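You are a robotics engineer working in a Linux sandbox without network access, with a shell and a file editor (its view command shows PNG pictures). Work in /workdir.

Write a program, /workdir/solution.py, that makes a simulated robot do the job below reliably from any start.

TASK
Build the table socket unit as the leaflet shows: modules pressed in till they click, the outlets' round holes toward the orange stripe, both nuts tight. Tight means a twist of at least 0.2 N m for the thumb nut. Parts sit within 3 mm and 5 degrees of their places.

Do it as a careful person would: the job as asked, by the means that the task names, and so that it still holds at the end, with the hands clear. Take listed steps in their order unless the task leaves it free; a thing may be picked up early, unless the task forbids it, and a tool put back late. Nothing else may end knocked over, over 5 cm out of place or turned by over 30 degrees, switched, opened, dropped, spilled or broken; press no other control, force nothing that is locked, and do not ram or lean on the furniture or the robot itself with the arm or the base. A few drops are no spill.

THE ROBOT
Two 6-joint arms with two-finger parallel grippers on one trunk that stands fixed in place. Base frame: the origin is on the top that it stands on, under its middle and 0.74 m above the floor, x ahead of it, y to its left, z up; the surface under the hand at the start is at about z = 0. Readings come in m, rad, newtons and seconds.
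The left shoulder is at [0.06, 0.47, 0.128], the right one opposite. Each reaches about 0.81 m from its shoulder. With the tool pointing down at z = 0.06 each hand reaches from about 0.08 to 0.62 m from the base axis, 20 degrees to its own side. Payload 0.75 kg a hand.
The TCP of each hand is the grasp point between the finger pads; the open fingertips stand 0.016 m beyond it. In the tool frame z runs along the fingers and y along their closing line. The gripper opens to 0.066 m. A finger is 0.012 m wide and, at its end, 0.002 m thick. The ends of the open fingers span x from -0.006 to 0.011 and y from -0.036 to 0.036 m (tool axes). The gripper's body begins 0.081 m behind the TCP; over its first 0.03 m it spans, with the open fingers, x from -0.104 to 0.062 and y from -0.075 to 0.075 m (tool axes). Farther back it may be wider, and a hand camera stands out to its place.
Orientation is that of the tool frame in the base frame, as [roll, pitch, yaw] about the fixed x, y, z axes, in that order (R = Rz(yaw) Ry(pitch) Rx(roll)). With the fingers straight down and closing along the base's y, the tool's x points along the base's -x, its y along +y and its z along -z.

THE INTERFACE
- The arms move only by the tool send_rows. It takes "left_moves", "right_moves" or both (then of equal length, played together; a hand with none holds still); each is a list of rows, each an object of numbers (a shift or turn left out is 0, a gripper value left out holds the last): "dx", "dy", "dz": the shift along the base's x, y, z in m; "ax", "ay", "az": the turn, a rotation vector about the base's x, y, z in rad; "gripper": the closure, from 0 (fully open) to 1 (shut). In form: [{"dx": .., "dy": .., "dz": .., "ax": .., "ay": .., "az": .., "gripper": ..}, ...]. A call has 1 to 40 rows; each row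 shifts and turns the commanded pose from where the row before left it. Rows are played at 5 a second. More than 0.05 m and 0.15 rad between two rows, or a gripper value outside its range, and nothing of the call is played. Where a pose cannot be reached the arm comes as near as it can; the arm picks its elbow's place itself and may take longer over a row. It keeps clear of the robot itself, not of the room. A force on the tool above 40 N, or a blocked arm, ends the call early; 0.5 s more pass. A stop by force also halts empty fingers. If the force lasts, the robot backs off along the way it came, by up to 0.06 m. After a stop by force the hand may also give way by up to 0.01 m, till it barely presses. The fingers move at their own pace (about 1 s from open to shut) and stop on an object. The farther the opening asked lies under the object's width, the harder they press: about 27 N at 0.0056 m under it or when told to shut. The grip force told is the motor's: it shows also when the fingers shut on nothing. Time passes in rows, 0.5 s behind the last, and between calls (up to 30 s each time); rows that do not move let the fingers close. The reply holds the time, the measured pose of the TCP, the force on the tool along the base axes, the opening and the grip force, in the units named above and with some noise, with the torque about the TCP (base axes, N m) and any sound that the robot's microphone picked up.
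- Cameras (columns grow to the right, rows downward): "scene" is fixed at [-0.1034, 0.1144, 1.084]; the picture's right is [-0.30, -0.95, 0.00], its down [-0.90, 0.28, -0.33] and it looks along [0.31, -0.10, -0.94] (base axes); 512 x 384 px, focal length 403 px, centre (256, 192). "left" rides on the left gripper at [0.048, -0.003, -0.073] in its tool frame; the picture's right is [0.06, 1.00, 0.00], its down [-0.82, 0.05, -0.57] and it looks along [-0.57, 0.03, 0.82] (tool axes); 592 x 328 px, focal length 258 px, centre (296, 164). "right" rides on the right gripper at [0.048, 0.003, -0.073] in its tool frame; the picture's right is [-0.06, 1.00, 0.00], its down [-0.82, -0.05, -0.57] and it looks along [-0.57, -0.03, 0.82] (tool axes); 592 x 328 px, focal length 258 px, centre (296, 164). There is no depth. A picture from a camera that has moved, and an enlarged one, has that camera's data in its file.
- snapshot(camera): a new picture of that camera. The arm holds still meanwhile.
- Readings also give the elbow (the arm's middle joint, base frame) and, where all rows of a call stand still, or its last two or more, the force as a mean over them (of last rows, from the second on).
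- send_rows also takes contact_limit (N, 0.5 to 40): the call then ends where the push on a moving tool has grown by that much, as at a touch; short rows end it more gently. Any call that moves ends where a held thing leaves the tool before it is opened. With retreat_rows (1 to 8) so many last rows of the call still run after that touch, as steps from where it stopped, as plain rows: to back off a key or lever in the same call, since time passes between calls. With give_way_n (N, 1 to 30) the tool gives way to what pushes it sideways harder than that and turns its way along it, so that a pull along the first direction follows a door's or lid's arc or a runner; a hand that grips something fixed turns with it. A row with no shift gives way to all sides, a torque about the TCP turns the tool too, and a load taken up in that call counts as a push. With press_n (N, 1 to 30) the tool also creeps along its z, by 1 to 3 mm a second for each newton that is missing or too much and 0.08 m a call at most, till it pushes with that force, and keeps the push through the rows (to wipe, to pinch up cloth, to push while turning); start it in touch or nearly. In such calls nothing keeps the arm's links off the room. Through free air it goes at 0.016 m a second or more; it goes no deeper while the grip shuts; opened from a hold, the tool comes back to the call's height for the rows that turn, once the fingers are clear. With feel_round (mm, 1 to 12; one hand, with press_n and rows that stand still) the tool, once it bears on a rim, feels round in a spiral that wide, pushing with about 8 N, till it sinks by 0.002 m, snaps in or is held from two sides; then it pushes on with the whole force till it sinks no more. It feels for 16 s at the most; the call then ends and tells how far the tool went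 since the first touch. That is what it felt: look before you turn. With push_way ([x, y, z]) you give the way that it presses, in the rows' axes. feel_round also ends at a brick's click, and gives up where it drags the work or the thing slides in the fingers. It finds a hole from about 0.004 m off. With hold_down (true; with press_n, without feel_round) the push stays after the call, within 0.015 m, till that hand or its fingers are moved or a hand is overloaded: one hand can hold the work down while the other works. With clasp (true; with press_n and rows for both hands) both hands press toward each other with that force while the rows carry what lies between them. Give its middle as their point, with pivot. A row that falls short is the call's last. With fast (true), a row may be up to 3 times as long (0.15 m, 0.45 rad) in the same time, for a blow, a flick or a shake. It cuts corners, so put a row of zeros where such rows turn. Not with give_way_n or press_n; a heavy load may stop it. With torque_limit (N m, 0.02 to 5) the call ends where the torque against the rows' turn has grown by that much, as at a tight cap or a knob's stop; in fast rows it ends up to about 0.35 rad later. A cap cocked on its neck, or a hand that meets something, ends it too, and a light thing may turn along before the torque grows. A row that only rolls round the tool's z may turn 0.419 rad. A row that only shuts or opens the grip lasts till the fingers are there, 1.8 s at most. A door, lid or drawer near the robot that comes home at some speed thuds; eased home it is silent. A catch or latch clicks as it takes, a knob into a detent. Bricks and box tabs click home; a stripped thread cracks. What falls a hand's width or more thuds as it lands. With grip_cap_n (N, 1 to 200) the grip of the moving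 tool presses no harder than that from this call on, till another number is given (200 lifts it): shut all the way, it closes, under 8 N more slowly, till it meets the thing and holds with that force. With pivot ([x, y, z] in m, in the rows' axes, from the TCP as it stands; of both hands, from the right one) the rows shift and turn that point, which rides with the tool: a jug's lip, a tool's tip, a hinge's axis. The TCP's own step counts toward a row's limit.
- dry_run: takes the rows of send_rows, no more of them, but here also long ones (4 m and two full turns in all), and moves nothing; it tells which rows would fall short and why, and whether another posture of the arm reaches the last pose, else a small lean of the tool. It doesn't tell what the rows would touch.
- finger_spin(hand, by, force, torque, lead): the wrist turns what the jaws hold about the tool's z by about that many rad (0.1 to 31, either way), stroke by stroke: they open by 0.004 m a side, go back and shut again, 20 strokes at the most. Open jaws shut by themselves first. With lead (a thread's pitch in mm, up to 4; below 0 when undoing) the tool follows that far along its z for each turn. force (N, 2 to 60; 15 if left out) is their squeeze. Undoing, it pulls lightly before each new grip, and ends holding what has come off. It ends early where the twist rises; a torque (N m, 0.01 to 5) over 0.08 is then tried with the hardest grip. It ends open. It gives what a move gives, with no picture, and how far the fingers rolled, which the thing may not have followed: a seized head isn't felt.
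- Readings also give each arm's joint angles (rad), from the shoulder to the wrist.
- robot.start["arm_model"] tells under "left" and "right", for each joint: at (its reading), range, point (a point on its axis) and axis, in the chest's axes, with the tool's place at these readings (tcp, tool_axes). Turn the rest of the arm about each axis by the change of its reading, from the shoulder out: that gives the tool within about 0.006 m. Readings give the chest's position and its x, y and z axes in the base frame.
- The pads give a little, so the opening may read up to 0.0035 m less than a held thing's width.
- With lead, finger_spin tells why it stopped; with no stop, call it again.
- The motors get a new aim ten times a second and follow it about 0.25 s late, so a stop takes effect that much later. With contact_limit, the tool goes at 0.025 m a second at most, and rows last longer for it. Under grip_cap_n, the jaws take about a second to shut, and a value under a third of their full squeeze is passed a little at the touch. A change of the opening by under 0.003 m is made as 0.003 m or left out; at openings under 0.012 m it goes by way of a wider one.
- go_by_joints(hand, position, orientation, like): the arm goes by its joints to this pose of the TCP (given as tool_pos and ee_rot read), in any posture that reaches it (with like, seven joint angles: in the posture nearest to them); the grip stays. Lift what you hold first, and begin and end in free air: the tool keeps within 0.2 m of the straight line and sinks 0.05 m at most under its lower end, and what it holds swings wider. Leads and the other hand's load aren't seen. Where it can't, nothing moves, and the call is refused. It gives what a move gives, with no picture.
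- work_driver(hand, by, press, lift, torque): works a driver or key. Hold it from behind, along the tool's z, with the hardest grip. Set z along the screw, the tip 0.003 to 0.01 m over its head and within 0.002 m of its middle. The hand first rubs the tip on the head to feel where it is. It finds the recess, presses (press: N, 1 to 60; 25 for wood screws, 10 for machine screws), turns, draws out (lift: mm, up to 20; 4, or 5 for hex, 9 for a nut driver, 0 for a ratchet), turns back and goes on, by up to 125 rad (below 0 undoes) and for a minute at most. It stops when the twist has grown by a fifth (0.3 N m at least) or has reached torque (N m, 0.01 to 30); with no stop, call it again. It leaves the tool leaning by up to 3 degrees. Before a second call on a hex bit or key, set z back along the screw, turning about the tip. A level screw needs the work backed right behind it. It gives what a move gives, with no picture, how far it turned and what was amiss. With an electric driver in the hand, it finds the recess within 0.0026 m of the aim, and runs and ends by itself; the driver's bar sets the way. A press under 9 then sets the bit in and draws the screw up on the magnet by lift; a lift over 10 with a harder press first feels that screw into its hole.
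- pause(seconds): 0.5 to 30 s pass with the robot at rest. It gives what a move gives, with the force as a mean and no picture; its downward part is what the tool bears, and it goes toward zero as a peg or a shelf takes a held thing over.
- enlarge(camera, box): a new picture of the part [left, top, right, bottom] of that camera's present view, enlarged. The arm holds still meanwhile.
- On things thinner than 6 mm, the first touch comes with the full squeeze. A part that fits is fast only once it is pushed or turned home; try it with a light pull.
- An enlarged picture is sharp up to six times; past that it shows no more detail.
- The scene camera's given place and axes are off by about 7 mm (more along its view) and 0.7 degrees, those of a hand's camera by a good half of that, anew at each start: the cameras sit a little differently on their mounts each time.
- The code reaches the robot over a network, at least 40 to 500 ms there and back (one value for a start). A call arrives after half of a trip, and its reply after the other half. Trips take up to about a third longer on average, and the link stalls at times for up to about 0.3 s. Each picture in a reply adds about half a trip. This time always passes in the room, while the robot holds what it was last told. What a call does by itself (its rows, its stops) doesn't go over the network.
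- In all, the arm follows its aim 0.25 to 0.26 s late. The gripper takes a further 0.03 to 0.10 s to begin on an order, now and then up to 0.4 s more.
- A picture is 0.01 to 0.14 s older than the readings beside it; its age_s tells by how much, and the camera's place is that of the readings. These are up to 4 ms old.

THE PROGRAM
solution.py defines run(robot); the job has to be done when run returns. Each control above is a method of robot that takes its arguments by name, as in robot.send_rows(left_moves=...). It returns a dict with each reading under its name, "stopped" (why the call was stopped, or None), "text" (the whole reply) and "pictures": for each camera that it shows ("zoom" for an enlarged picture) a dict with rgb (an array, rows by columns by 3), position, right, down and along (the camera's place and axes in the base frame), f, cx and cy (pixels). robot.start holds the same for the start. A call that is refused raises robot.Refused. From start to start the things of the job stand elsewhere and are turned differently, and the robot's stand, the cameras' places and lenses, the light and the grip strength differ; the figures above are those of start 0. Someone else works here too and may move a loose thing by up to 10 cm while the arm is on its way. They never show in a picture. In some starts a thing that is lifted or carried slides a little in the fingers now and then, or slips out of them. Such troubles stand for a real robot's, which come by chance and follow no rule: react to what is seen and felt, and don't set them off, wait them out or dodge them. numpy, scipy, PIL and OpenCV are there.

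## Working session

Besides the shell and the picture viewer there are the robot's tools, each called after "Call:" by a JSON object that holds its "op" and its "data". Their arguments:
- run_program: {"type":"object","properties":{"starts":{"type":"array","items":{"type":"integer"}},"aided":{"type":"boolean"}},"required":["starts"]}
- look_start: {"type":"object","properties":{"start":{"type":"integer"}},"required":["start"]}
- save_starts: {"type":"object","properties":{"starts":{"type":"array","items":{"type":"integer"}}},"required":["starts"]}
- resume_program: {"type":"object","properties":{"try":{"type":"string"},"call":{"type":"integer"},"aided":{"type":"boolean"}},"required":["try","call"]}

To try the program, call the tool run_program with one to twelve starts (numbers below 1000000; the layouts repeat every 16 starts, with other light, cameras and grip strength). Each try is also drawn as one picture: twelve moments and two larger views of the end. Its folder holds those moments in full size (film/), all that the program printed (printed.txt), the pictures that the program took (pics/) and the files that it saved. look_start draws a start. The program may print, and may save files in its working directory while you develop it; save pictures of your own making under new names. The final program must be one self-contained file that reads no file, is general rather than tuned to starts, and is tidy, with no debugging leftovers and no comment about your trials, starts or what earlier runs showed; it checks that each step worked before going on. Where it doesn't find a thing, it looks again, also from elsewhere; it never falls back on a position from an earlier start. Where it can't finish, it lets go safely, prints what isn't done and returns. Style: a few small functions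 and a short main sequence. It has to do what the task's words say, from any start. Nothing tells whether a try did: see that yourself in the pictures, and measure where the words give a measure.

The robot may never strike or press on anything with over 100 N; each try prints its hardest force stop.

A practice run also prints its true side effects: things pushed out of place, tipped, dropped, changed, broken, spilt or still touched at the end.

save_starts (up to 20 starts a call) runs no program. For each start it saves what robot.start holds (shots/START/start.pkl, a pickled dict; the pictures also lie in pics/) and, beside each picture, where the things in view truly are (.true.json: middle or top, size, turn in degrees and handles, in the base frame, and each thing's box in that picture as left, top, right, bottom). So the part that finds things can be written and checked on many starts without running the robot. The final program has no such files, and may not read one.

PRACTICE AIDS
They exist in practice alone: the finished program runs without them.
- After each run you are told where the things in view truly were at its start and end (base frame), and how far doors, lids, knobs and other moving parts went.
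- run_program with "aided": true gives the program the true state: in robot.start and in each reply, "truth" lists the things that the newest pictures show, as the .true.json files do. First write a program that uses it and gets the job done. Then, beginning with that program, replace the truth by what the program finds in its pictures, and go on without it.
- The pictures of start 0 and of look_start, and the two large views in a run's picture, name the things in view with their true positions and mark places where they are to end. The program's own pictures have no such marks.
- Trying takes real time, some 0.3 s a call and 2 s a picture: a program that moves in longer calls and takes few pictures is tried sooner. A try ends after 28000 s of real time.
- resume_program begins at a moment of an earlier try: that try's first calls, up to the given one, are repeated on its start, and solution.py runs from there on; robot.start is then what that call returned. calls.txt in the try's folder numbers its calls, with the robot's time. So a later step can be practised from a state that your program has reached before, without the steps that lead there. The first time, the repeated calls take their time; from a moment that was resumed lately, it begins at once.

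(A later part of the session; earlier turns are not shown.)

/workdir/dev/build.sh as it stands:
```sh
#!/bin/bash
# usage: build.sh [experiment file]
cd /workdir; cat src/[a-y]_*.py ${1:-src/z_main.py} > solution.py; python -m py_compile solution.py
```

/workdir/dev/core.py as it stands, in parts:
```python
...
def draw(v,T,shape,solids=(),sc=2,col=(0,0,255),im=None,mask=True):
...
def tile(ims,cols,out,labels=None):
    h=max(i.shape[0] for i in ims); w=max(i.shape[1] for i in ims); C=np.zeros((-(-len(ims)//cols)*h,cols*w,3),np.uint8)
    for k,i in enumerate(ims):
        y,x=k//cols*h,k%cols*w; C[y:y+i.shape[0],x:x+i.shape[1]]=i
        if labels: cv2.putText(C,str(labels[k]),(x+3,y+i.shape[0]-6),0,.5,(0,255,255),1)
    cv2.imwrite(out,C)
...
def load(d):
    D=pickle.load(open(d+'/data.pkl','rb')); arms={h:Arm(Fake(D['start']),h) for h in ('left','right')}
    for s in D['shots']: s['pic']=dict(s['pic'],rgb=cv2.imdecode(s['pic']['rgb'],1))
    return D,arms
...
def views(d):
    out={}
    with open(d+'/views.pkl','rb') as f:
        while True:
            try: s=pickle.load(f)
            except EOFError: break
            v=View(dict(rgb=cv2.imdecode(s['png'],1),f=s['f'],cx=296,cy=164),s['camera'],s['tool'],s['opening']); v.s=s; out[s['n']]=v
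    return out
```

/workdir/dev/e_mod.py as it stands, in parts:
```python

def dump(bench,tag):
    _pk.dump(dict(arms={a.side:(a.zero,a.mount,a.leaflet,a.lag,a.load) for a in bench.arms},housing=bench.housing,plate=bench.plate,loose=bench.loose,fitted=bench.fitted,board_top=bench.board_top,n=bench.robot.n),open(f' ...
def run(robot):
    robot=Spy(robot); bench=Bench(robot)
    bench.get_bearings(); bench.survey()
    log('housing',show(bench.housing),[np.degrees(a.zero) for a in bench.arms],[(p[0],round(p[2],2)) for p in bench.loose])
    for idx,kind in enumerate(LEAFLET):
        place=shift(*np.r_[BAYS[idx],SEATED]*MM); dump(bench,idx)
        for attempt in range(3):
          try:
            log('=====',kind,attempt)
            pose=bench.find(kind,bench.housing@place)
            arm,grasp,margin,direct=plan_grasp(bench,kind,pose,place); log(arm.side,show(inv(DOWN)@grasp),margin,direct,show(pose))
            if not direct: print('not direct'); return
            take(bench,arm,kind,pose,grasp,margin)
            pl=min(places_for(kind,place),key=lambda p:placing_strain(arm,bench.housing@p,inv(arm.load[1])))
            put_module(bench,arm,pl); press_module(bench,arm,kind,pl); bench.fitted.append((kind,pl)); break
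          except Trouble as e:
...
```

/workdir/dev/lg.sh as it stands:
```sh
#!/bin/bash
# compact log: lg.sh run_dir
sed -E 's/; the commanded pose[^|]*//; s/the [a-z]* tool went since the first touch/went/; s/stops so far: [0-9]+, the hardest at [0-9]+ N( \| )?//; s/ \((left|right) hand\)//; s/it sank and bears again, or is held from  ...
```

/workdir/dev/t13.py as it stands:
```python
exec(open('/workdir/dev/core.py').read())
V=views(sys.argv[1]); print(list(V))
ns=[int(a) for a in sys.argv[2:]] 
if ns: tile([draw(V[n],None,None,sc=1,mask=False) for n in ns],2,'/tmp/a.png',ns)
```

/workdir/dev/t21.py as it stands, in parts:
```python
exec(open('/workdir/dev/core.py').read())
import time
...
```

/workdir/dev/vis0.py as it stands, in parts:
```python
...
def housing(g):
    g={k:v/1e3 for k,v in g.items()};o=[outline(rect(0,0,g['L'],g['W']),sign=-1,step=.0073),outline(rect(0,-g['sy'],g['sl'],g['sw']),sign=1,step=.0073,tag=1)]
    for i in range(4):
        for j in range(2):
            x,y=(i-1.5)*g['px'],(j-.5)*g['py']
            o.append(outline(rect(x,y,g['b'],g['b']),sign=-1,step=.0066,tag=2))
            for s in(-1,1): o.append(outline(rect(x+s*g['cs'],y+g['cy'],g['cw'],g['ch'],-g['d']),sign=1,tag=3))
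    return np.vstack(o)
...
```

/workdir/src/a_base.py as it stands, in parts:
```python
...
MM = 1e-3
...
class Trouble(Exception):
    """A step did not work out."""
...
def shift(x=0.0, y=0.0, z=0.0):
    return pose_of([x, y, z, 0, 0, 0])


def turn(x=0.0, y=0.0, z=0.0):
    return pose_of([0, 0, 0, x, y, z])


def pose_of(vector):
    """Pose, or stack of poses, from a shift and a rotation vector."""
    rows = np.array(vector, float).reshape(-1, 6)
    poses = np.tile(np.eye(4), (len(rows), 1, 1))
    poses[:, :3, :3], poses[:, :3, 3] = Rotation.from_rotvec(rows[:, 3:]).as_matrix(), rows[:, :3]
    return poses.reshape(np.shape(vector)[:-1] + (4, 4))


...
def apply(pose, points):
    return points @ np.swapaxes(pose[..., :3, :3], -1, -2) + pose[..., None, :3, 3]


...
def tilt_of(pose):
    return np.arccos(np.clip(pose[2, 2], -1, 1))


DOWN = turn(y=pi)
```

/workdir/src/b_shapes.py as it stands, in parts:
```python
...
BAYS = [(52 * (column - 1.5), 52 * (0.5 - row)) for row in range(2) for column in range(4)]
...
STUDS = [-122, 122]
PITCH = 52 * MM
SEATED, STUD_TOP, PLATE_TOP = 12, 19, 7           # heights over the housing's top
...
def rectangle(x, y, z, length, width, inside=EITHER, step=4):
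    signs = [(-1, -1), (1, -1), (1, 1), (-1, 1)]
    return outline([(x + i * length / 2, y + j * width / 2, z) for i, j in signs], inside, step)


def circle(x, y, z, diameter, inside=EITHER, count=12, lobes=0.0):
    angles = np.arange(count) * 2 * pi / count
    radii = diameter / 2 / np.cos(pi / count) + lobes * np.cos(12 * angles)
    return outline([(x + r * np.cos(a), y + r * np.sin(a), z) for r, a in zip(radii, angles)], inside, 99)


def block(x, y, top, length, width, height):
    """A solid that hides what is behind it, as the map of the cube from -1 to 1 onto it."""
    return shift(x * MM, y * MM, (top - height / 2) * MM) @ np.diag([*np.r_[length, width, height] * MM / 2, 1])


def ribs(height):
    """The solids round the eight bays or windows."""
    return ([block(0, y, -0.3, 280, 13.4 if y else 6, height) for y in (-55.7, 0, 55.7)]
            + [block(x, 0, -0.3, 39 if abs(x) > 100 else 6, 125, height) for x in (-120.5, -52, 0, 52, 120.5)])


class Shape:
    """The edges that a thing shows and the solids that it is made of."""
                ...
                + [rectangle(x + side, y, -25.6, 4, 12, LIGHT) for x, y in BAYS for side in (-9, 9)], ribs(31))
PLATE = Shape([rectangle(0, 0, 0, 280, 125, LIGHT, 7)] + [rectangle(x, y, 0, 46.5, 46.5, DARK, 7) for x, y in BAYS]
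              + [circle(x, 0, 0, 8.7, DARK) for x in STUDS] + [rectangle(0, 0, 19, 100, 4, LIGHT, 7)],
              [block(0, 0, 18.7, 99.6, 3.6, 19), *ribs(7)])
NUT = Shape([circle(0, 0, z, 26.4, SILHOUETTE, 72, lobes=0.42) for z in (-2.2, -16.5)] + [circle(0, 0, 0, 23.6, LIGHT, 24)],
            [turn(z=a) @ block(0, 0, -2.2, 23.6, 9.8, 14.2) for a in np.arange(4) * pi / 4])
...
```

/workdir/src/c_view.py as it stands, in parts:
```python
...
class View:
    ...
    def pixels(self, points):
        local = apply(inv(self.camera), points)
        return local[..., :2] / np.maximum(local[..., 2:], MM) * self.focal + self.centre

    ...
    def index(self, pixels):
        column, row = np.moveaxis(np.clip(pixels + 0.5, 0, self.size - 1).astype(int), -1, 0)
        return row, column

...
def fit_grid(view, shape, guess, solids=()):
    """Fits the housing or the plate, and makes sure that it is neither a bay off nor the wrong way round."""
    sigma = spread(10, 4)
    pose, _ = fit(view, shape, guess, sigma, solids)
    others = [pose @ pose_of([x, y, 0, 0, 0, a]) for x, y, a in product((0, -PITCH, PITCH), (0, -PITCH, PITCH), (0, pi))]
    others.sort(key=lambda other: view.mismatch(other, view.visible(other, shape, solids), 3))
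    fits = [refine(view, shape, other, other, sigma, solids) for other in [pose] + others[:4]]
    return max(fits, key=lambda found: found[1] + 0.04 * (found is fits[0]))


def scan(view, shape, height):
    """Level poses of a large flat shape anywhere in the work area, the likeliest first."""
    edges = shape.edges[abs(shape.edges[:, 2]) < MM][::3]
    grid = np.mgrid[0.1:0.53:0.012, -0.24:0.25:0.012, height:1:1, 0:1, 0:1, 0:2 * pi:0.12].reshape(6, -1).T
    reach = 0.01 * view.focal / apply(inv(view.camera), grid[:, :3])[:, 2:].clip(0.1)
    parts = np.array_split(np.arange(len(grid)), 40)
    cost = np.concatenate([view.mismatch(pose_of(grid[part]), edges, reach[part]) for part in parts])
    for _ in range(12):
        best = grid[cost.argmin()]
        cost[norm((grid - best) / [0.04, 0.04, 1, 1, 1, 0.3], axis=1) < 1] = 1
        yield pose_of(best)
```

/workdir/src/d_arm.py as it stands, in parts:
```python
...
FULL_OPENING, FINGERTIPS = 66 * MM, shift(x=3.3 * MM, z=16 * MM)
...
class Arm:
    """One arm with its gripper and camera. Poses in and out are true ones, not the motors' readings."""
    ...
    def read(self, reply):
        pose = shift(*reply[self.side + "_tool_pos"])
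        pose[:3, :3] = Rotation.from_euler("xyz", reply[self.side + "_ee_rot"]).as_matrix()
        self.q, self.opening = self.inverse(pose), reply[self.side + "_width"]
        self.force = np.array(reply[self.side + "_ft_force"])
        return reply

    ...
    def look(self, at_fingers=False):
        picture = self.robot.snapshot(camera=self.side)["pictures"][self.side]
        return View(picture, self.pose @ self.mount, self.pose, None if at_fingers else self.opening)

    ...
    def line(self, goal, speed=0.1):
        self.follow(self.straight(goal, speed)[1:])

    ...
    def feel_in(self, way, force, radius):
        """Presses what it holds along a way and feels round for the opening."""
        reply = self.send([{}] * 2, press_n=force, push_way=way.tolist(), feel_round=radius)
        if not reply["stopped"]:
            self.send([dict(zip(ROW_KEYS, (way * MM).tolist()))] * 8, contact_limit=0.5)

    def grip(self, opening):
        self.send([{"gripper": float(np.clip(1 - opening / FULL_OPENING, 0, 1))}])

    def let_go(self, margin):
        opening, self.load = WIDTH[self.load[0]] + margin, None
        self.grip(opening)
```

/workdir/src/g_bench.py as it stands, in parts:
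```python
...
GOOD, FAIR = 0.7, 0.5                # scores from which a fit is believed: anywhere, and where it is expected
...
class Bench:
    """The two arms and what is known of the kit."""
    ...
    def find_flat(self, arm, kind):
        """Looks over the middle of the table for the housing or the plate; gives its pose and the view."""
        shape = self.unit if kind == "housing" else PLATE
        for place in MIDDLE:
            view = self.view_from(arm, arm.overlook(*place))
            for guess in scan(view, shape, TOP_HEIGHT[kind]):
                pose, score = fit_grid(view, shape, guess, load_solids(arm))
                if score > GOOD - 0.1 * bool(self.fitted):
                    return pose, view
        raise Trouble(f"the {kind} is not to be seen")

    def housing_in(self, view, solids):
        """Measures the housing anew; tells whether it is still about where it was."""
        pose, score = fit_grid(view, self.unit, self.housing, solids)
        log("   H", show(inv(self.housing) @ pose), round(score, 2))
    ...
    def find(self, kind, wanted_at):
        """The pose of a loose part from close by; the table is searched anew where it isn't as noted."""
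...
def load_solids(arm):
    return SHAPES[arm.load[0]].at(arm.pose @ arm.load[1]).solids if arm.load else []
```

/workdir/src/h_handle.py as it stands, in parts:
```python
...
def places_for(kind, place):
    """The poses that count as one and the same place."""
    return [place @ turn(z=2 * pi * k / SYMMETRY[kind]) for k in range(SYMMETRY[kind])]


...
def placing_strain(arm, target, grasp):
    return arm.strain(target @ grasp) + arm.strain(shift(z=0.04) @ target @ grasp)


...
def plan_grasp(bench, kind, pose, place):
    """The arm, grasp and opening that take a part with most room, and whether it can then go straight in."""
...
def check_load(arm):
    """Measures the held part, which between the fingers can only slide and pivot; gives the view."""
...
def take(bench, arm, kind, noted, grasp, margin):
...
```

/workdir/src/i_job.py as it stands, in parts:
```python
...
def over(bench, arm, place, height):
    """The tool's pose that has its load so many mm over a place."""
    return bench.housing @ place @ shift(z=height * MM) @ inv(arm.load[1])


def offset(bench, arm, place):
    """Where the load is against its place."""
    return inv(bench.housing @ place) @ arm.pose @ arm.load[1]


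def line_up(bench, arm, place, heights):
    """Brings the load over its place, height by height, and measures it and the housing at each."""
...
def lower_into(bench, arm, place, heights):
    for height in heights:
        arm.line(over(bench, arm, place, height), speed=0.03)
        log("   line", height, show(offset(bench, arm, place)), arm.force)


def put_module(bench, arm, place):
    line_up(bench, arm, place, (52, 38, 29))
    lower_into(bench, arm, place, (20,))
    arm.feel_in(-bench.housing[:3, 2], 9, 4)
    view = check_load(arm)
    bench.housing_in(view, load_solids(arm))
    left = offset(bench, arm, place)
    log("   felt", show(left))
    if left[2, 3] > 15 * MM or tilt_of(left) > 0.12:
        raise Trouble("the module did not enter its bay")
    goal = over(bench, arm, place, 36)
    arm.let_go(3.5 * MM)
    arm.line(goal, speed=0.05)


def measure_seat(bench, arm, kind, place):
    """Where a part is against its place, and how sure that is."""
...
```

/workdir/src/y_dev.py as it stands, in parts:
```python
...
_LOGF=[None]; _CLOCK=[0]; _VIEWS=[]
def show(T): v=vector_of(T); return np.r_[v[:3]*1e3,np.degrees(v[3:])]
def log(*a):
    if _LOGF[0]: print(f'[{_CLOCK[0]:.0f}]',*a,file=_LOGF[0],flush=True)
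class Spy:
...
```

Call:
{"op": "run_program", "data": {"starts": [2,3,8,14], "aided": true}}

```text
start 2: the program ran to its end; ended at 599 s after 288 calls; force stops 0; side effects: none; picture: runs/019_start2/film.png
truly, at the start (base frame, m): socket housing middle [0.26, 0.02, 0.038], turned -89.0 degrees; face plate middle [0.421, 0.024, 0.03], turned -89.0 degrees; fuse module middle [0.202, -0.345, 0.027], turned 174.0 degrees; outlet module middle [0.233, 0.23, 0.027], turned -5.0 degrees; outlet module middle [0.365, -0.161, 0.027], turned 153.0 degrees; outlet module middle [0.469, 0.297, 0.027], turned 126.0 degrees; charger module middle [0.177, -0.193, 0.023], turned 97.0 degrees; video module middle [0.206, 0.345, 0.027], turned -124.0 degrees; network module middle [0.351, 0.236, 0.027], turned 110.0 degrees; audio module middle [0.342, -0.344, 0.027], turned 102.0 degrees; thumb nut middle [0.4, 0.38, 0.018], turned 42.0 degrees; thumb nut middle [0.457, -0.275, 0.018], turned -3.0 degrees; socket kit board middle [0.338, 0.022, 0.009], turned -89.0 degrees; socket unit leaflet middle [0.623, 0.0, 0.133], turned -90.0 degrees
truly, at the end (base frame, m): socket housing middle [0.26, 0.02, 0.038], turned -89.0 degrees; face plate middle [0.421, 0.024, 0.03], turned -89.0 degrees; fuse module middle [0.232, 0.097, 0.041], turned 91.0 degrees; outlet module middle [0.233, 0.045, 0.041], turned -89.0 degrees; outlet module middle [0.235, -0.006, 0.041], turned -89.0 degrees; outlet module middle [0.236, -0.058, 0.041], turned -88.0 degrees; charger module middle [0.284, 0.099, 0.041], turned -89.0 degrees; video module middle [0.285, 0.047, 0.041], turned -89.0 degrees; network module middle [0.287, -0.005, 0.041], turned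 92.0 degrees; audio module middle [0.288, -0.057, 0.041], turned -179.0 degrees; thumb nut middle [0.4, 0.38, 0.018], turned 42.0 degrees; thumb nut middle [0.457, -0.275, 0.018], turned -3.0 degrees; socket kit board middle [0.338, 0.022, 0.009], turned -89.0 degrees; socket unit leaflet middle [0.623, 0.0, 0.133], turned -90.0 degrees
TROUBLE video the video is no longer where it was
TROUBLE fuse stopped in row 4 (right hand): the held thing left the tool; the commanded pose is now the measured one
all in 288

start 3: the program ran to its end; ended at 527 s after 277 calls; force stops 0; side effects: none; picture: runs/019_start3/film.png
truly, at the start (base frame, m): socket housing middle [0.191, 0.014, 0.036], turned -83.0 degrees; face plate middle [0.423, 0.022, 0.03], turned -90.0 degrees; fuse module middle [0.309, -0.338, 0.027], turned -14.0 degrees; outlet module middle [0.438, 0.316, 0.027], turned 74.0 degrees; outlet module middle [0.41, -0.173, 0.027], turned 178.0 degrees; outlet module middle [0.32, 0.383, 0.027], turned 136.0 degrees; charger module middle [0.174, -0.24, 0.023], turned -94.0 degrees; video module middle [0.249, 0.302, 0.027], turned -90.0 degrees; network module middle [0.31, 0.224, 0.027], turned -77.0 degrees; audio module middle [0.319, -0.25, 0.027], turned 131.0 degrees; thumb nut middle [0.499, 0.286, 0.014], turned 26.0 degrees; thumb nut middle [0.442, -0.23, 0.018], turned 2.0 degrees; socket kit board middle [0.34, 0.022, 0.009], turned -90.0 degrees; socket unit leaflet middle [0.615, 0.029, 0.133], turned -89.0 degrees
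truly, at the end (base frame, m): socket housing middle [0.188, 0.015, 0.035], turned -83.0 degrees; face plate middle [0.423, 0.022, 0.03], turned -90.0 degrees; fuse module middle [0.153, 0.089, 0.035], turned 7.0 degrees; outlet module middle [0.171, -0.066, 0.037], turned -83.0 degrees; outlet module middle [0.159, 0.038, 0.036], turned -83.0 degrees; outlet module middle [0.165, -0.014, 0.037], turned -83.0 degrees; charger module middle [0.205, 0.095, 0.041], turned 97.0 degrees; video module middle [0.211, 0.044, 0.041], turned 97.0 degrees; network module middle [0.217, -0.008, 0.042], turned -83.0 degrees; audio module middle [0.223, -0.06, 0.043], turned 7.0 degrees; thumb nut middle [0.499, 0.286, 0.014], turned 25.0 degrees; thumb nut middle [0.442, -0.23, 0.018], turned 2.0 degrees; socket kit board middle [0.34, 0.022, 0.009], turned -90.0 degrees
all in 277

start 8: the program ran to its end; ended at 148 s after 62 calls; force stops 0; side effects: power charger is still touched; picture: runs/019_start8/film.png
truly, at the start (base frame, m): socket housing middle [0.262, 0.022, 0.038], turned -90.0 degrees; face plate middle [0.423, 0.022, 0.03], turned -90.0 degrees; fuse module middle [0.191, -0.176, 0.027], turned -95.0 degrees; outlet module middle [0.176, 0.239, 0.024], turned 16.0 degrees; outlet module middle [0.319, -0.174, 0.027], turned 23.0 degrees; outlet module middle [0.284, 0.405, 0.024], turned 114.0 degrees; charger module middle [0.472, -0.206, 0.027], turned -111.0 degrees; video module middle [0.178, 0.363, 0.024], turned -10.0 degrees; network module middle [0.325, 0.232, 0.027], turned -104.0 degrees; audio module middle [0.197, -0.363, 0.024], turned 66.0 degrees; thumb nut middle [0.411, 0.291, 0.018], turned -90.0 degrees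; thumb nut middle [0.415, -0.307, 0.018], turned 109.0 degrees; socket kit board middle [0.34, 0.022, 0.009], turned -90.0 degrees; socket unit leaflet middle [0.615, 0.022, 0.133], turned -90.0 degrees
truly, at the end (base frame, m): socket housing middle [0.262, 0.022, 0.038], turned -90.0 degrees; face plate middle [0.423, 0.022, 0.03], turned -90.0 degrees; fuse module middle [0.191, -0.176, 0.027], turned -95.0 degrees; outlet module middle [0.176, 0.239, 0.024], turned 16.0 degrees; outlet module middle [0.319, -0.174, 0.027], turned 23.0 degrees; outlet module middle [0.284, 0.405, 0.024], turned 114.0 degrees; charger module middle [0.274, 0.069, 0.078], turned 63.0 degrees; video module middle [0.178, 0.363, 0.024], turned -10.0 degrees; network module middle [0.325, 0.232, 0.027], turned -104.0 degrees; audio module middle [0.197, -0.363, 0.024], turned 66.0 degrees; thumb nut middle [0.411, 0.291, 0.018], turned -90.0 degrees; thumb nut middle [0.415, -0.307, 0.018], turned 109.0 degrees; socket kit board middle [0.34, 0.022, 0.009], turned -90.0 degrees; socket unit leaflet middle [0.615, 0.022, 0.133], turned -90.0 degrees
TROUBLE charger the module did not enter its bay

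start 14: the program ran to its end; ended at 560 s after 280 calls; force stops 0; side effects: none; picture: runs/019_start14/film.png
truly, at the start (base frame, m): socket housing middle [0.229, 0.037, 0.038], turned 105.0 degrees; face plate middle [0.42, 0.021, 0.03], turned -90.0 degrees; fuse module middle [0.209, -0.321, 0.027], turned 111.0 degrees; outlet module middle [0.237, 0.232, 0.027], turned -6.0 degrees; outlet module middle [0.321, -0.188, 0.027], turned -98.0 degrees; outlet module middle [0.438, 0.276, 0.027], turned -45.0 degrees; charger module middle [0.287, -0.274, 0.027], turned 106.0 degrees; video module middle [0.441, 0.362, 0.027], turned 113.0 degrees; network module middle [0.344, 0.231, 0.027], turned 174.0 degrees; audio module middle [0.477, -0.284, 0.027], turned -54.0 degrees; thumb nut middle [0.223, 0.4, 0.014], turned 175.0 degrees; thumb nut middle [0.385, -0.342, 0.018], turned 106.0 degrees; socket kit board middle [0.337, 0.022, 0.009], turned -90.0 degrees; socket unit leaflet middle [0.615, 0.022, 0.133], turned -90.0 degrees
truly, at the end (base frame, m): socket housing middle [0.228, 0.036, 0.038], turned 106.0 degrees; face plate middle [0.42, 0.021, 0.03], turned -90.0 degrees; fuse module middle [0.274, -0.033, 0.041], turned 106.0 degrees; outlet module middle [0.246, 0.068, 0.041], turned 106.0 degrees; outlet module middle [0.26, 0.017, 0.041], turned 105.0 degrees; outlet module middle [0.233, 0.118, 0.041], turned 105.0 degrees; charger module middle [0.224, -0.047, 0.041], turned 106.0 degrees; video module middle [0.21, 0.004, 0.041], turned -75.0 degrees; network module middle [0.196, 0.054, 0.041], turned -74.0 degrees; audio module middle [0.182, 0.104, 0.041], turned 105.0 degrees; thumb nut middle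 [0.223, 0.4, 0.014], turned 174.0 degrees; thumb nut middle [0.385, -0.342, 0.018], turned 106.0 degrees; socket kit board middle [0.337, 0.021, 0.009], turned -90.0 degrees; socket unit leaflet middle [0.615, 0.022, 0.133], turned -90.0 degrees
TROUBLE network the network is no longer where it was
all in 280
```

```bash
cd /workdir; dev/lg.sh runs/019_start8 | cut -c1-220; echo; dev/lg.sh runs/019_start3 | cut -c1-150 | sed -n 2,60p
```

```text
[104] housing [262.85 22.86 47.88 -0.21 -0.2 90.66] [array([-1.24, 0.04, -0.15, 2.61, -0.64, 1.5 ]), array([ 0.89, 0.24, -0.06, -1.64, -1.15, -0.41])] [('audio', np.float64(0.88)), ('fuse', np.float64(0.92)), ('charger',
[104] ===== charger 0
[110] plan charger 0.0
[110] right [-3. 0. -3. 0. 0. 0.] 0.014 True [ 474.87 -204.21 41.8 0.89 -4.02 70.05]
[114] pregrasp [0.22 0.26 0.56 1.2 3.24 0.02] 0.91
[121] held [-0. -0.16 -0.48 0.47 -0.32 -0.12] 0.92 0.0437
[125] held [-0.09 0. 0.18 -0.3 0.24 0.07] 0.93 0.0437
[125] H [ -0.14 0.24 -0.01 -0.14 0.3 -179.91] 0.85
[125] at [ 156.68 -52.23 56.27 0.09 1.54 -179.94]
[131] # 56 send_rows right hand out of reach, approached as far as the arm can: row 25 (row 25: joint 3 at its end (1 is at the shoulder); short by 0.007 m and 0.105 rad)
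[131] held [ 0.06 0.01 -0.01 0.32 -0.01 -0.07] 0.93 0.0437
[131] H [ 0.16 0.14 0.47 0.08 0.03 -0.03] 0.83
[131] at [ 38.6 -11.51 31.87 -0.98 -3.13 -45.59]
[134] # 58 send_rows right hand out of reach, approached as far as the arm can: row 4 (row 4: joint 6 at its end (1 is at the shoulder); short by 0.002 m and 0.07 rad)
[134] # 59 send_rows right hand out of reach, approached as far as the arm can: row 1 (row 1: joint 3, 6 at its end (1 is at the shoulder); short by 0.003 m and 0.07 rad)
[134] line 20 [ 33.85 -10.36 23.7 -1. -1.83 -27.16] [2.4 4.8 3.6]
[147] # 60 send_rows right hand out of reach, approached as far as the arm can: row 1, 2 (row 1: joint 6 at its end (1 is at the shoulder); short by 0.0 m and 0.0 rad)
[148] # 61 send_rows row 3: TOUCH
[148] held [ 0.11 -0.03 0.1 0.21 0.57 -0.16] 0.93 0.0437
[148] H [ 0.4 0.15 -0.48 0.13 0.15 -0.09] 0.83
[148] felt [ 31.48 -13.72 33.7 -0.56 -1.12 -27.11]
[148] TROUBLE the module did not enter its bay

[108] ===== charger 0
[114] plan charger 0.08
[114] right [ 0. -5.74 -1.85 -11.77 11.77 89.44] 0.014 True [ 174.83 -239.4 37.02 -12.58 -10.85 85.67]
[120] pregrasp [-0.64 -0.27 0.79 -1.28 -0.32 -0.3 ] 0.93
[127] held [-0.13 0.13 0.08 0.02 -0.39 0.28] 0.92 0.0441
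[136] held [ 0.02 -0.04 0.19 -0.05 -0.29 0.08] 0.92 0.0441
[136] H [ 0.2 -1.11 -1.05 0.09 0.04 0.12] 0.85
[136] at [-2.4 3.49 44.25 -1.08 -2.95 -0.19]
[138] held [-0.01 0.01 0.05 0.07 -0.1 -0.08] 0.92 0.0441
[138] H [ 0.4 -0.16 0.15 -0.12 -0.04 0.06] 0.84
[138] at [ 0.86 -0.72 33.01 -0.18 -0.54 -0.07]
[141] line 20 [-0.04 -0.92 22.76 0.15 0.29 -0.06] [0.2 1.6 1.5]
[144] # 61 send_rows went: [0.0004, 0.0, -0.0071] | row 2: SANK
[144] held [ 0.01 0. -0.05 -0.08 0.26 0.02] 0.92 0.0441
[144] H [-0.08 -0.03 -0.01 -0.02 -0.03 -0.11] 0.83
[144] felt [ 0.39 -0.03 6.51 0.44 0.63 0.24]
[148] H [-0.15 0.09 -0.25 0.08 0.09 0.06] 0.84
[148] seat [0.34 0. 6.58 0.39 0.78 0.31] 0.93
[155] # 68 send_rows heard: snap
[158] H [ 0.07 -0.06 0.29 -0.05 -0.1 -0.01] 0.87
[158] seat [ 0.05 -0.08 -1.64 2.27 0.13 0.26] 0.93
[158] ===== video 0
[170] plan video 0.0
[170] left [-3. 0. -3. 0. 0. 0.] 0.014 True [252.52 302.42 41.71 -0.09 0.56 90.12]
[178] pregrasp [ 2.03 0.6 -0.4 0.65 1.02 0.41] 0.82
[185] held [-0.54 0.25 1.55 -0.75 -2.33 0.23] 0.85 0.0441
[191] held [-0.28 -0.05 0.51 -0.54 0.07 -0.12] 0.89 0.0441
[191] H [-0.77 1.04 0.41 0.17 0.12 -0.11] 0.81
[191] at [-0.1 0.18 48.19 -1.57 2.17 0.2 ]
[193] held [ 0.01 0. -0.02 -0.09 -0. -0.05] 0.88 0.0441
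[193] H [ 0.1 -0.07 -0.06 -0.09 -0.03 0.07] 0.79
[193] at [-0.2 1.51 35.81 -0.15 0.22 -0.21]
[197] line 20 [-0.38 -0.31 20.91 0.07 -0.11 -0.03] [0.5 0.1 2.3]
[200] # 90 send_rows went: [0.0005, 0.0001, -0.0068] | row 2: SANK
[200] held [-0.05 -0.01 0.15 0.12 0.22 -0.04] 0.83 0.0441
[200] H [-0.21 0.41 0.24 -0.34 -0.17 -0.07] 0.77
[200] felt [ 0.51 -0.51 6.77 0.81 -0.01 -0.22]
[203] H [ 0.07 -0.38 -0.56 0.43 0.2 0.05] 0.78
[203] seat [ 0.4 -0.23 6.69 0.62 -0.08 -0.09] 0.94
[210] # 97 send_rows heard: snap
[213] H [-0.18 -0.15 0.27 0.06 -0.03 0.03] 0.85
[213] seat [ 0.04 0.06 -1.46 0.09 0.2 0.06] 0.92
[213] ===== network 0
[216] plan network 0.0
[216] left [-3. 0. -3. 0. 0. 0.] 0.014 True [313.29 224.5 41.75 -0.3 -0.52 -76.81]
[221] pregrasp [ 0.14 0.02 -0.49 -0.56 -0.05 -0.05] 0.92
[228] held [-0.8 -0.11 1.66 0.42 0.25 0.16] 0.91 0.0441
[232] held [-0.11 -0.01 0.14 0.08 -0. 0.09] 0.92 0.0441
[232] H [ 0.25 -0.13 -0.4 -0.3 -0.19 -0.06] 0.74
[232] at [-2.04 0.43 50.96 0.94 0.46 -0.03]
[234] held [-0.03 0. 0.05 -0.07 -0.08 -0.04] 0.92 0.0441
[234] H [ 0.03 0.23 0.18 0.03 0.06 -0.09] 0.72
[234] at [ 0.89 0.62 35.82 -0.12 -0.05 0.13]
[237] line 20 [-0.27 -0.54 20.28 -0.02 -0.22 0.08] [ 0.2 -1.5 1.2]
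[240] # 118 send_rows went: [0.0006, 0.0001, -0.0066] | row 2: SANK
[240] held [-0.04 0. 0.07 0.12 0.23 0.04] 0.86 0.0441
[240] H [-0.1 -0.09 -0.4 -0.25 -0.16 0.21] 0.72
[240] felt [ 0.24 0.07 7.1 0.42 -0.22 -0.01]
[243] H [ 0.14 -0.25 0.42 0.26 0.13 -0.05] 0.74
```

```bash
cd /workdir; for s in 2 3 14; do echo "start $s"; grep -A2 'heard: snap' runs/019_start$s/log.txt | grep seat | awk '{$1="";print}' | tr -s ' ' | cut -c1-70; grep -c 'heard: snap' runs/019_start$s/log.txt; grep 'line 20' runs/019_start$s/log.txt | tr -s ' ' | cut -c1-80; grep -E 'reach|limit' runs/019_start$s/log.txt | cut -c1-200; done; dev/lg.sh runs/019_start2 | grep -B6 -A8 'left the tool' | cut -c1-160 | head -24
```

```text
start 2
 seat [-0.16 -0.06 -2.31 -1.6 -0.49 0.06] 0.94
 seat [ 0.14 0.14 -1.71 1.23 -0.22 0.38] 0.93
 seat [ 0.3 0.18 -2.13 0.57 -0.75 0.13] 0.91
 seat [-0.18 0.19 -1.09 -0.11 0.85 0.02] 0.92
 seat [ 0.19 -0.18 -2.75 1.99 -0.75 0.23] 0.93
 seat [ 0.23 0.07 -0.33 1.1 0.47 0.14] 0.92
 seat [0.07 0.15 0.08 0.31 0.21 0.02] 0.93
 seat [-0. -0.08 0.01 0.23 0.34 0.2 ] 0.93
8
[155] line 20 [ 0.05 -1.02 22.61 -0.02 -0.09 0.05] [-0.4 -1.2 1.1]
[224] line 20 [-0.88 -0.2 21.11 0.09 -0.06 -0.13] [ 1.4 -0.4 0.5]
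[271] line 20 [ 0.18 -0.01 20.8 -0.3 -0.05 0.05] [ 0.9 -1.1 1.4]
[327] line 20 [ 0.26 0.26 20.04 0.25 0.06 0. ] [0.8 1.9 1.7]
[398] line 20 [-0.85 0.13 20.77 0.02 0.21 -0.24] [1.1 0.5 1.7]
[454] line 20 [ 0.3 -0.01 20.31 -0.23 -0.37 0.03] [ 0.7 -0.6 1.2]
[510] line 20 [ 0.22 -0.48 19.24 -0.17 -0.24 0.06] [-0.8 -0.8 0.7]
[571] line 20 [-1.03 0.23 17.56 0.06 -0.21 0.04] [ 0.3 0.1 -1.4]
start 3
 seat [ 0.05 -0.08 -1.64 2.27 0.13 0.26] 0.93
 seat [ 0.04 0.06 -1.46 0.09 0.2 0.06] 0.92
 seat [ 0.36 0.09 -1.88 0.9 -0.5 0.21] 0.94
 seat [ 0.2 0.15 -1.11 1.7 0.7 0.31] 0.91
 seat [-0.11 -0.06 -1.2 1.58 -1.39 0.14] 0.93
 seat [ 0.03 -0.09 -0.42 0.58 0.72 -0.12] 0.94
 seat [ 0.03 -0.18 0.03 0.07 0.35 -0.05] 0.92
 seat [-0.03 0.12 -0.38 0.62 0.92 0.15] 0.92
8
[141] line 20 [-0.04 -0.92 22.76 0.15 0.29 -0.06] [0.2 1.6 1.5]
[197] line 20 [-0.38 -0.31 20.91 0.07 -0.11 -0.03] [0.5 0.1 2.3]
[237] line 20 [-0.27 -0.54 20.28 -0.02 -0.22 0.08] [ 0.2 -1.5 1.2]
[287] line 20 [-0.19 -0.16 19.35 0.27 -0.03 0.03] [0.4 0.6 1.3]
[330] line 20 [ 0.46 0.24 20.57 0.13 0.07 -0.05] [0.4 6. 0.4]
[390] line 20 [ 0.66 -0.63 20.77 0.04 0.32 -0.02] [0.3 2.7 1.3]
[444] line 20 [ 0.1 -0.3 21.19 0.07 -0.09 -0.03] [ 0.7 -1. 0.9]
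[494] line 20 [-0.78 -0.35 22.63 -0.03 -0.55 0.17] [-0.3 -1.5 0.3]
start 14
 seat [-0.16 0.08 -1.59 -0.96 -0.33 -0.19] 0.93
 seat [ 0.05 0.06 -0.76 -0.24 -0.57 0.17] 0.92
 seat [ 0.1 0.14 -0.9 -1.24 -0.31 0.01] 0.92
 seat [ 0.17 -0.01 -0.21 -0.35 -0.59 -0.32] 0.9
 seat [-0.03 0.16 -1.75 -1.14 -1.58 0.42] 0.93
 seat [-0.01 -0.04 -0.81 0.5 -0.39 -0.19] 0.93
 seat [-0.23 -0.18 -0.18 0.27 -0.01 -0.15] 0.94
 seat [ 0. -0.03 0.21 -0.31 -0.25 -0.51] 0.92
8
[146] line 20 [ 0.08 0.27 19.86 -0.21 -0.31 -0.05] [0.4 1.5 1.5]
[204] line 20 [-0.23 0.39 21.72 -0.03 -0.4 -0.15] [ 0.3 -0.2 0.9]
[262] line 20 [ 0.07 0.46 20.75 0.39 -0.09 0.3 ] [-0.3 -0.8 0.7]
[318] line 20 [ 0.47 -0.41 22.37 -0.05 0.04 0.05] [0.6 3.7 1.4]
[376] line 20 [-0.17 -0.11 18.91 0.03 -0.24 0.23] [-0.9 -1.1 0.4]
[428] line 20 [ 0.07 0.02 20.78 0.01 -0.07 -0.44] [-0.2 0. 0.7]
[487] line 20 [ 0.35 0.36 22.49 0.07 0.21 0.02] [ 0.4 -1.1 1. ]
[542] line 20 [ 0.37 -0.1 21.61 0.3 0.04 -0.36] [-1. -0.2 1.4]
[346] H [-0.14 0.24 0.19 0.17 0.09 0.04] 0.76
[346] seat [-0.18 0.19 -1.09 -0.11 0.85 0.02] 0.92
[346] ===== fuse 0
[350] plan fuse 0.21
[350] right [ 6.9 0. -1.08 34.35 0. -176.69] 0.014 True [ 212.51 -346.16 42.75 -1.4 -0.31 -95.6 ]
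[356] pregrasp [-0.49 -0.41 0.23 0.69 -0.31 0.21] 0.93
[365] # 172 send_rows row 4: the held thing left the tool
[365] TROUBLE row 4: the held thing left the tool
[367] ===== fuse 1
[370] plan fuse 0.21
[370] right [-6.9 0. -1.08 0. 22. 0. ] 0.014 True [ 212.96 -345.31 43.57 0.14 3.11 -5.58]
[376] pregrasp [-0.97 -0.82 -0.75 -0.41 -3.27 -0.09] 0.93
[385] held [0.92 0.02 0.77 0.12 0.61 0.06] 0.92 0.0439
[391] held [ 0.01 -0.01 0.6 0.9 -0.36 0.03] 0.92 0.0439
[391] H [-0.91 -0.1 1.49 -1.71 0.43 -0. ] 0.71
[391] at [ 2.12 -2.86 39.47 2.33 -3.22 0.64]
```

```bash
cd /workdir
python - <<'EOF'
p='/workdir/src/c_view.py'; s=open(p).read()
s=s.replace('''    """Fits the housing or the plate, and makes sure that it is neither a bay off nor the wrong way round."""''','''    """Fits the housing or the plate, and makes sure that it is not a bay off."""''')
s=s.replace('''    others = [pose @ pose_of([x, y, 0, 0, 0, a]) for x, y, a in product((0, -PITCH, PITCH), (0, -PITCH, PITCH), (0, pi))]
''','''    others = [pose @ shift(x, y) for x, y in product((0, -PITCH, PITCH), repeat=2) if x or y]
''').replace("[pose] + others[:4]]","[pose] + others[:3]]")
s=s.replace('''def scan(view''','''def orange(view, pose):
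    """How orange the picture is where a housing in this pose has its stripe."""
    where = view.index(view.pixels(apply(pose, np.linspace((-95, -56, 0), (95, -56, 0), 40) * MM)))
    red, _, blue = view.smooth[where].T
    return np.sort((red - blue) * view.free[where])[-12:].mean()


def scan(view''')
open(p,'w').write(s)
p='/workdir/src/g_bench.py'; s=open(p).read()
s=s.replace('''                pose, score = fit_grid(view, shape, guess, load_solids(arm))
                if score > GOOD - 0.1 * bool(self.fitted):
                    return pose, view
''','''                pose, score = fit_grid(view, shape, guess, load_solids(arm))
                if kind == "housing" and score > FAIR:
                    pose = max(pose, pose @ turn(z=pi), key=lambda way: orange(view, way))
                    pose, score = fit_grid(view, shape, pose, load_solids(arm))
                    log("   stripe", orange(view, pose), orange(view, pose @ turn(z=pi)), round(score, 2))
                if score > GOOD - 0.1 * bool(self.fitted):
                    return pose, view
''')
open(p,'w').write(s)
p='/workdir/src/i_job.py'; s=open(p).read()
s=s.replace("(52, 38, 29)","(60, 38, 29)")
s+='''

def put_plate(bench, arm, place):
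    line_up(bench, arm, place, (48, 32, 25, 21))
    lower_into(bench, arm, place, (14, 6, 0))
    view = check_load(arm)
    bench.housing_in(view, load_solids(arm))
    left = offset(bench, arm, place)
    log("   down", show(left))
    if left[2, 3] > 5 * MM or tilt_of(left) > 0.03:
        raise Trouble("the plate did not go over the studs")
    goal = over(bench, arm, place, 45)
    arm.let_go(12 * MM)
    arm.line(goal, speed=0.05)
'''
open(p,'w').write(s)
p='/workdir/src/y_dev.py'; s=open(p).read()
s+='''
def dump(bench,tag):
    _pk.dump(dict(arms={a.side:(a.zero,a.mount,a.leaflet,a.lag,a.load) for a in bench.arms},housing=bench.housing,plate=bench.plate,loose=bench.loose,fitted=bench.fitted,board_top=bench.board_top,n=bench.robot.n),open(f'state_{tag}.pkl','wb'))
def restore(robot,path):
    S=_pk.load(open(path,'rb')); now=robot.start; robot.start=_pk.load(open('/workdir/shots/1/start.pkl','rb')); bench=Bench(robot)
    reply=robot.pause(seconds=.5)
    for a in bench.arms: a.zero,a.mount,a.leaflet,a.lag,a.load=S['arms'][a.side]; a.read(reply)
    for k in ('housing','plate','loose','fitted','board_top'): setattr(bench,k,S[k])
    return bench
_zoom=Arm.zoom
def _spy_zoom(self,view,point):
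    v=_zoom(self,view,point)
    if _LOGF[0]:
        with open('views.pkl','ab') as f: _pk.dump(dict(n=self.robot.n,side=self.side,camera=v.camera,tool=v.tool,opening=self.opening,q=self.q,f=v.focal,c=v.centre+.5,png=cv2.imencode('.png',v.rgb)[1]),f)
    return v
Arm.zoom=_spy_zoom
'''
open(p,'w').write(s)
p='/workdir/dev/core.py'; s=open(p).read()
s=s.replace("cx=296,cy=164),s['camera']","cx=s.get('c',(296,164))[0],cy=s.get('c',(296,164))[1]),s['camera']")
open(p,'w').write(s)
EOF
cat > dev/e_plate.py <<'EOF'

def run(robot):
    robot=Spy(robot); bench=restore(robot,'/workdir/runs/019_start2/state_8.pkl')
    kind='plate'; place=shift(z=PLATE_TOP*MM)
    try:
        pose=bench.find(kind,bench.housing@place)
        arm,grasp,margin,direct=plan_grasp(bench,kind,pose,place); log(arm.side,show(inv(DOWN)@grasp),margin,direct,show(pose))
        take(bench,arm,kind,pose,grasp,margin); bench.plate=None
        pl=min(places_for(kind,place),key=lambda p:placing_strain(arm,bench.housing@p,inv(arm.load[1])))
        put_plate(bench,arm,pl); arm.grip(FULL_OPENING); measure_seat(bench,arm,kind,pl); bench.fitted.append((kind,pl))
    except Trouble as e: log('TROUBLE',e); print('TROUBLE',kind,e)
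    dump(bench,9)
EOF
dev/build.sh dev/e_plate.py; tail -3 runs/019_start2/calls.txt
```

```text
286 596.3 s send_rows
287 598.2 s send_rows
288 598.5 s snapshot
```

Call:
{"op": "resume_program", "data": {"try": "019_start2", "call": 288, "aided": true}}

```text
start 2: the program ran to its end; ended at 646 s after 25 calls; force stops 0; side effects: power outlet0 is still touched; power plate is still touched; picture: runs/020_start2/film.png
truly, at the start (base frame, m): socket housing middle [0.26, 0.02, 0.038], turned -89.0 degrees; face plate middle [0.421, 0.024, 0.03], turned -89.0 degrees; fuse module middle [0.202, -0.345, 0.027], turned 174.0 degrees; outlet module middle [0.233, 0.23, 0.027], turned -5.0 degrees; outlet module middle [0.365, -0.161, 0.027], turned 153.0 degrees; outlet module middle [0.469, 0.297, 0.027], turned 126.0 degrees; charger module middle [0.177, -0.193, 0.023], turned 97.0 degrees; video module middle [0.206, 0.345, 0.027], turned -124.0 degrees; network module middle [0.351, 0.236, 0.027], turned 110.0 degrees; audio module middle [0.342, -0.344, 0.027], turned 102.0 degrees; thumb nut middle [0.4, 0.38, 0.018], turned 42.0 degrees; thumb nut middle [0.457, -0.275, 0.018], turned -3.0 degrees; socket kit board middle [0.338, 0.022, 0.009], turned -89.0 degrees; socket unit leaflet middle [0.623, 0.0, 0.133], turned -90.0 degrees
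truly, at the end (base frame, m): socket housing middle [0.26, 0.02, 0.038], turned -89.0 degrees; face plate middle [0.259, 0.02, 0.062], turned -89.0 degrees; fuse module middle [0.232, 0.097, 0.041], turned 91.0 degrees; outlet module middle [0.233, 0.045, 0.041], turned -89.0 degrees; outlet module middle [0.235, -0.006, 0.041], turned -89.0 degrees; outlet module middle [0.236, -0.059, 0.041], turned -88.0 degrees; video module middle [0.285, 0.047, 0.041], turned -89.0 degrees; network module middle [0.287, -0.005, 0.041], turned 92.0 degrees; audio module middle [0.288, -0.057, 0.041], turned -179.0 degrees; thumb nut middle [0.4, 0.38, 0.018], turned 42.0 degrees; thumb nut middle [0.457, -0.275, 0.018], turned -3.0 degrees; socket kit board middle [0.338, 0.022, 0.009], turned -89.0 degrees; socket unit leaflet middle [0.623, 0.0, 0.133], turned -90.0 degrees
TROUBLE plate the plate is not in the hand as it should be
```

```bash
cd /workdir; dev/lg.sh runs/020_start2 | cut -c1-170; python dev/t13.py runs/020_start2 | head -2; cat > dev/tv.py <<'EOF'
exec(open('/workdir/dev/core.py').read())
V=views(sys.argv[1]); ns=[int(a) for a in sys.argv[2:]] or list(V)[-4:]
ns=[list(V)[n] if n<0 else n for n in ns]
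tile([draw(V[n],None,None,sc=1,mask=False) for n in ns],2,'/tmp/a.png',ns)
EOF
python dev/tv.py runs/020_start2 -6 -5 -2 -1
```

```text
[609] plan plate 0.02
[609] left [ -1.44 0. -20.31 0. -8. 0. ] 0.014 True [428.3 26.53 23.46 -0.02 -0.11 -88.17]
[620] pregrasp [1.43 0.46 2.07 0.24 0.27 0.1 ] 0.77
[629] held [ 0.58 0.1 0.57 -0.35 -0.29 0.1 ] 0.62 0.0048
[633] held [ 0.27 0.03 -0.28 0.16 -0.04 0.06] 0.6 0.0048
[633] H [ 0.34 -0.34 0.57 -0.72 -0.4 0.19] 0.65
[633] at [ 1.99 0.15 49.05 1.55 0.9 -0.46]
[636] held [-0.01 0.12 0. -0.16 -0.02 -0.1 ] 0.61 0.0048
[636] H [-0.38 0.19 -0.33 0.32 0.52 -0.07] 0.64
[636] at [-1.92 0.73 35.14 -0.46 -0.31 0.17]
[638] held [-0.02 -0.04 -0.01 0.07 -0.01 0.02] 0.64 0.0048
[638] H [ 0.13 0.1 0.28 -0.04 -0.22 0.12] 0.64
[638] at [-0.73 0.39 30.63 0.19 -0.55 0.26]
[643] line 14 [-0.02 -0.27 13.8 0.06 -0.02 0.01] [ 1.3 -0.3 -1.8]
[644] line 6 [-0.15 -0.38 6. -0.05 -0.12 -0.05] [-0.1 -0.8 -1.7]
[646] line 0 [-0.12 -0.17 2.21 -0.05 -0.12 -0.05] [1. 0.8 3.7]
[646] held [ 0.09 -0.1 0.01 0.16 0.06 -0.05] 0.46 0.0048
[646] TROUBLE the plate is not in the hand as it should be
[4, 8, 14, 16, 18, 20, 25]
```

View /tmp/a.png

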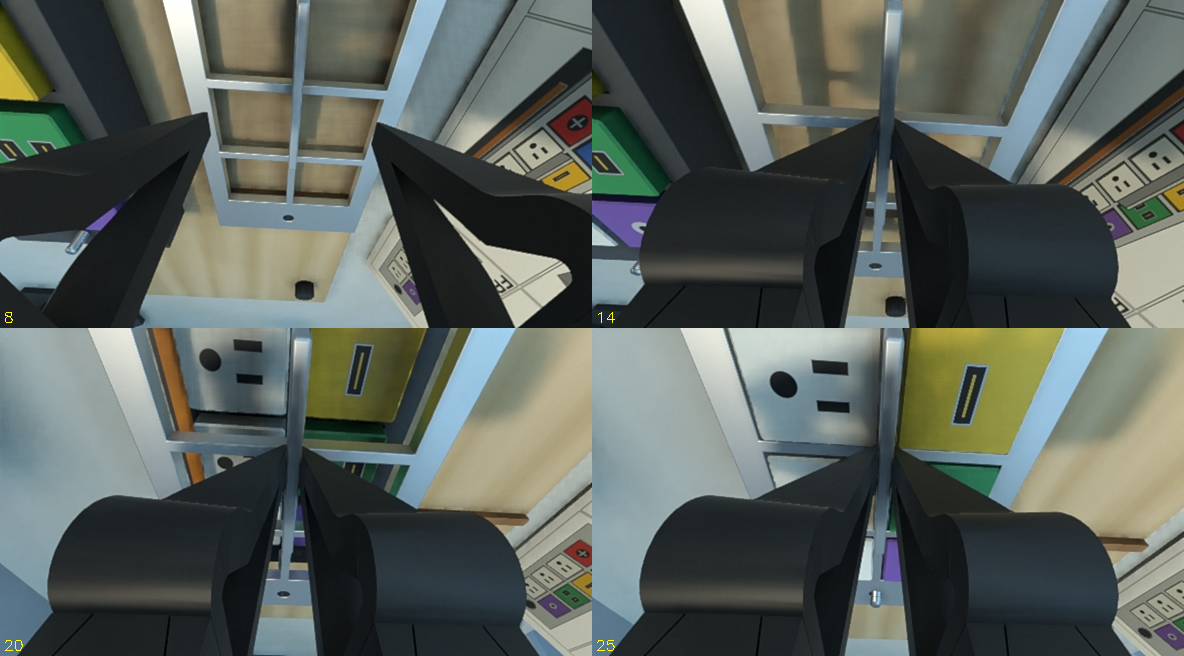

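```bash
cd /workdir; python - <<'EOF'
p='/workdir/src/b_shapes.py'; s=open(p).read()
a=s.index('PLATE = Shape'); b=s.index('NUT = Shape')
s=s[:a]+'''PLATE = Shape([rectangle(0, 0, 0, 280, 125, step=7), rectangle(0, 0, 19, 100, 4, step=7)]
              + [rectangle(x, y, 0, 46.5, 46.5, step=7) for x, y in BAYS] + [circle(x, 0, 0, 8.7) for x in STUDS],
              [block(0, 0, 18.7, 99.6, 3.6, 19), *ribs(6.7)])
'''+s[b:]
open(p,'w').write(s)
p='/workdir/src/g_bench.py'; s=open(p).read()
s=s.replace('''                    pose = max(pose, pose @ turn(z=pi), key=lambda way: orange(view, way))
                    pose, score = fit_grid(view, shape, pose, load_solids(arm))
''','''                    ways = [(pose, score), fit_grid(view, shape, pose @ turn(z=pi), load_solids(arm))]
                    pose, score = max(ways, key=lambda way: way[1] + orange(view, way[0]) / 400)
''')
open(p,'w').write(s)
EOF
cat > dev/e_plate.py <<'EOF'

def run(robot):
    robot=Spy(robot); bench=restore(robot,'/workdir/runs/019_start2/state_8.pkl')
    kind='plate'; place=shift(z=PLATE_TOP*MM)
    try:
        pose=bench.find(kind,bench.housing@place)
        arm,grasp,margin,direct=plan_grasp(bench,kind,pose,place); log(arm.side,show(inv(DOWN)@grasp),margin,direct,show(pose))
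        take(bench,arm,kind,pose,grasp,margin); bench.plate=None
        pl=min(places_for(kind,place),key=lambda p:placing_strain(arm,bench.housing@p,inv(arm.load[1])))
        put_plate(bench,arm,pl); arm.grip(FULL_OPENING); measure_seat(bench,arm,kind,pl); bench.fitted.append((kind,pl))
        dump(bench,9)
        kind='nut'
        for x in STUDS:
            place=shift(x*MM,0,25*MM)
            pose=bench.find(kind,bench.housing@place)
            arm,grasp,margin,direct=plan_grasp(bench,kind,pose,place); log(arm.side,show(inv(DOWN)@grasp),margin,direct,show(pose))
            take(bench,arm,kind,pose,grasp,margin); log('in hand',show(inv(DOWN)@arm.load[1]))
            pl=min(places_for(kind,place),key=lambda p:placing_strain(arm,bench.housing@p,inv(arm.load[1])))
            line_up(bench,arm,pl,(48,24,17)); dump(bench,f'nut{x}'); lower_into(bench,arm,pl,(13,10))
            arm.feel_in(-bench.housing[:3,2],6,3); v=check_load(arm); bench.housing_in(v,load_solids(arm)); log('felt',show(offset(bench,arm,pl)))
            for k in range(4):
                r=arm.read(robot.finger_spin(hand=arm.side,by=31,lead=1.25,torque=.3)); log('spun',show(offset(bench,arm,pl)),r['stopped'],arm.opening); arm.look()
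                if r['stopped']: break
            arm.lag*=0; arm.load=None; arm.line(shift(z=.04)@arm.pose); arm.grip(FULL_OPENING); measure_seat(bench,arm,kind,pl); bench.fitted.append((kind,pl))
    except Trouble as e: log('TROUBLE',e); print('TROUBLE',kind,e)
EOF
dev/build.sh dev/e_plate.py
```

```text
(no output)
```

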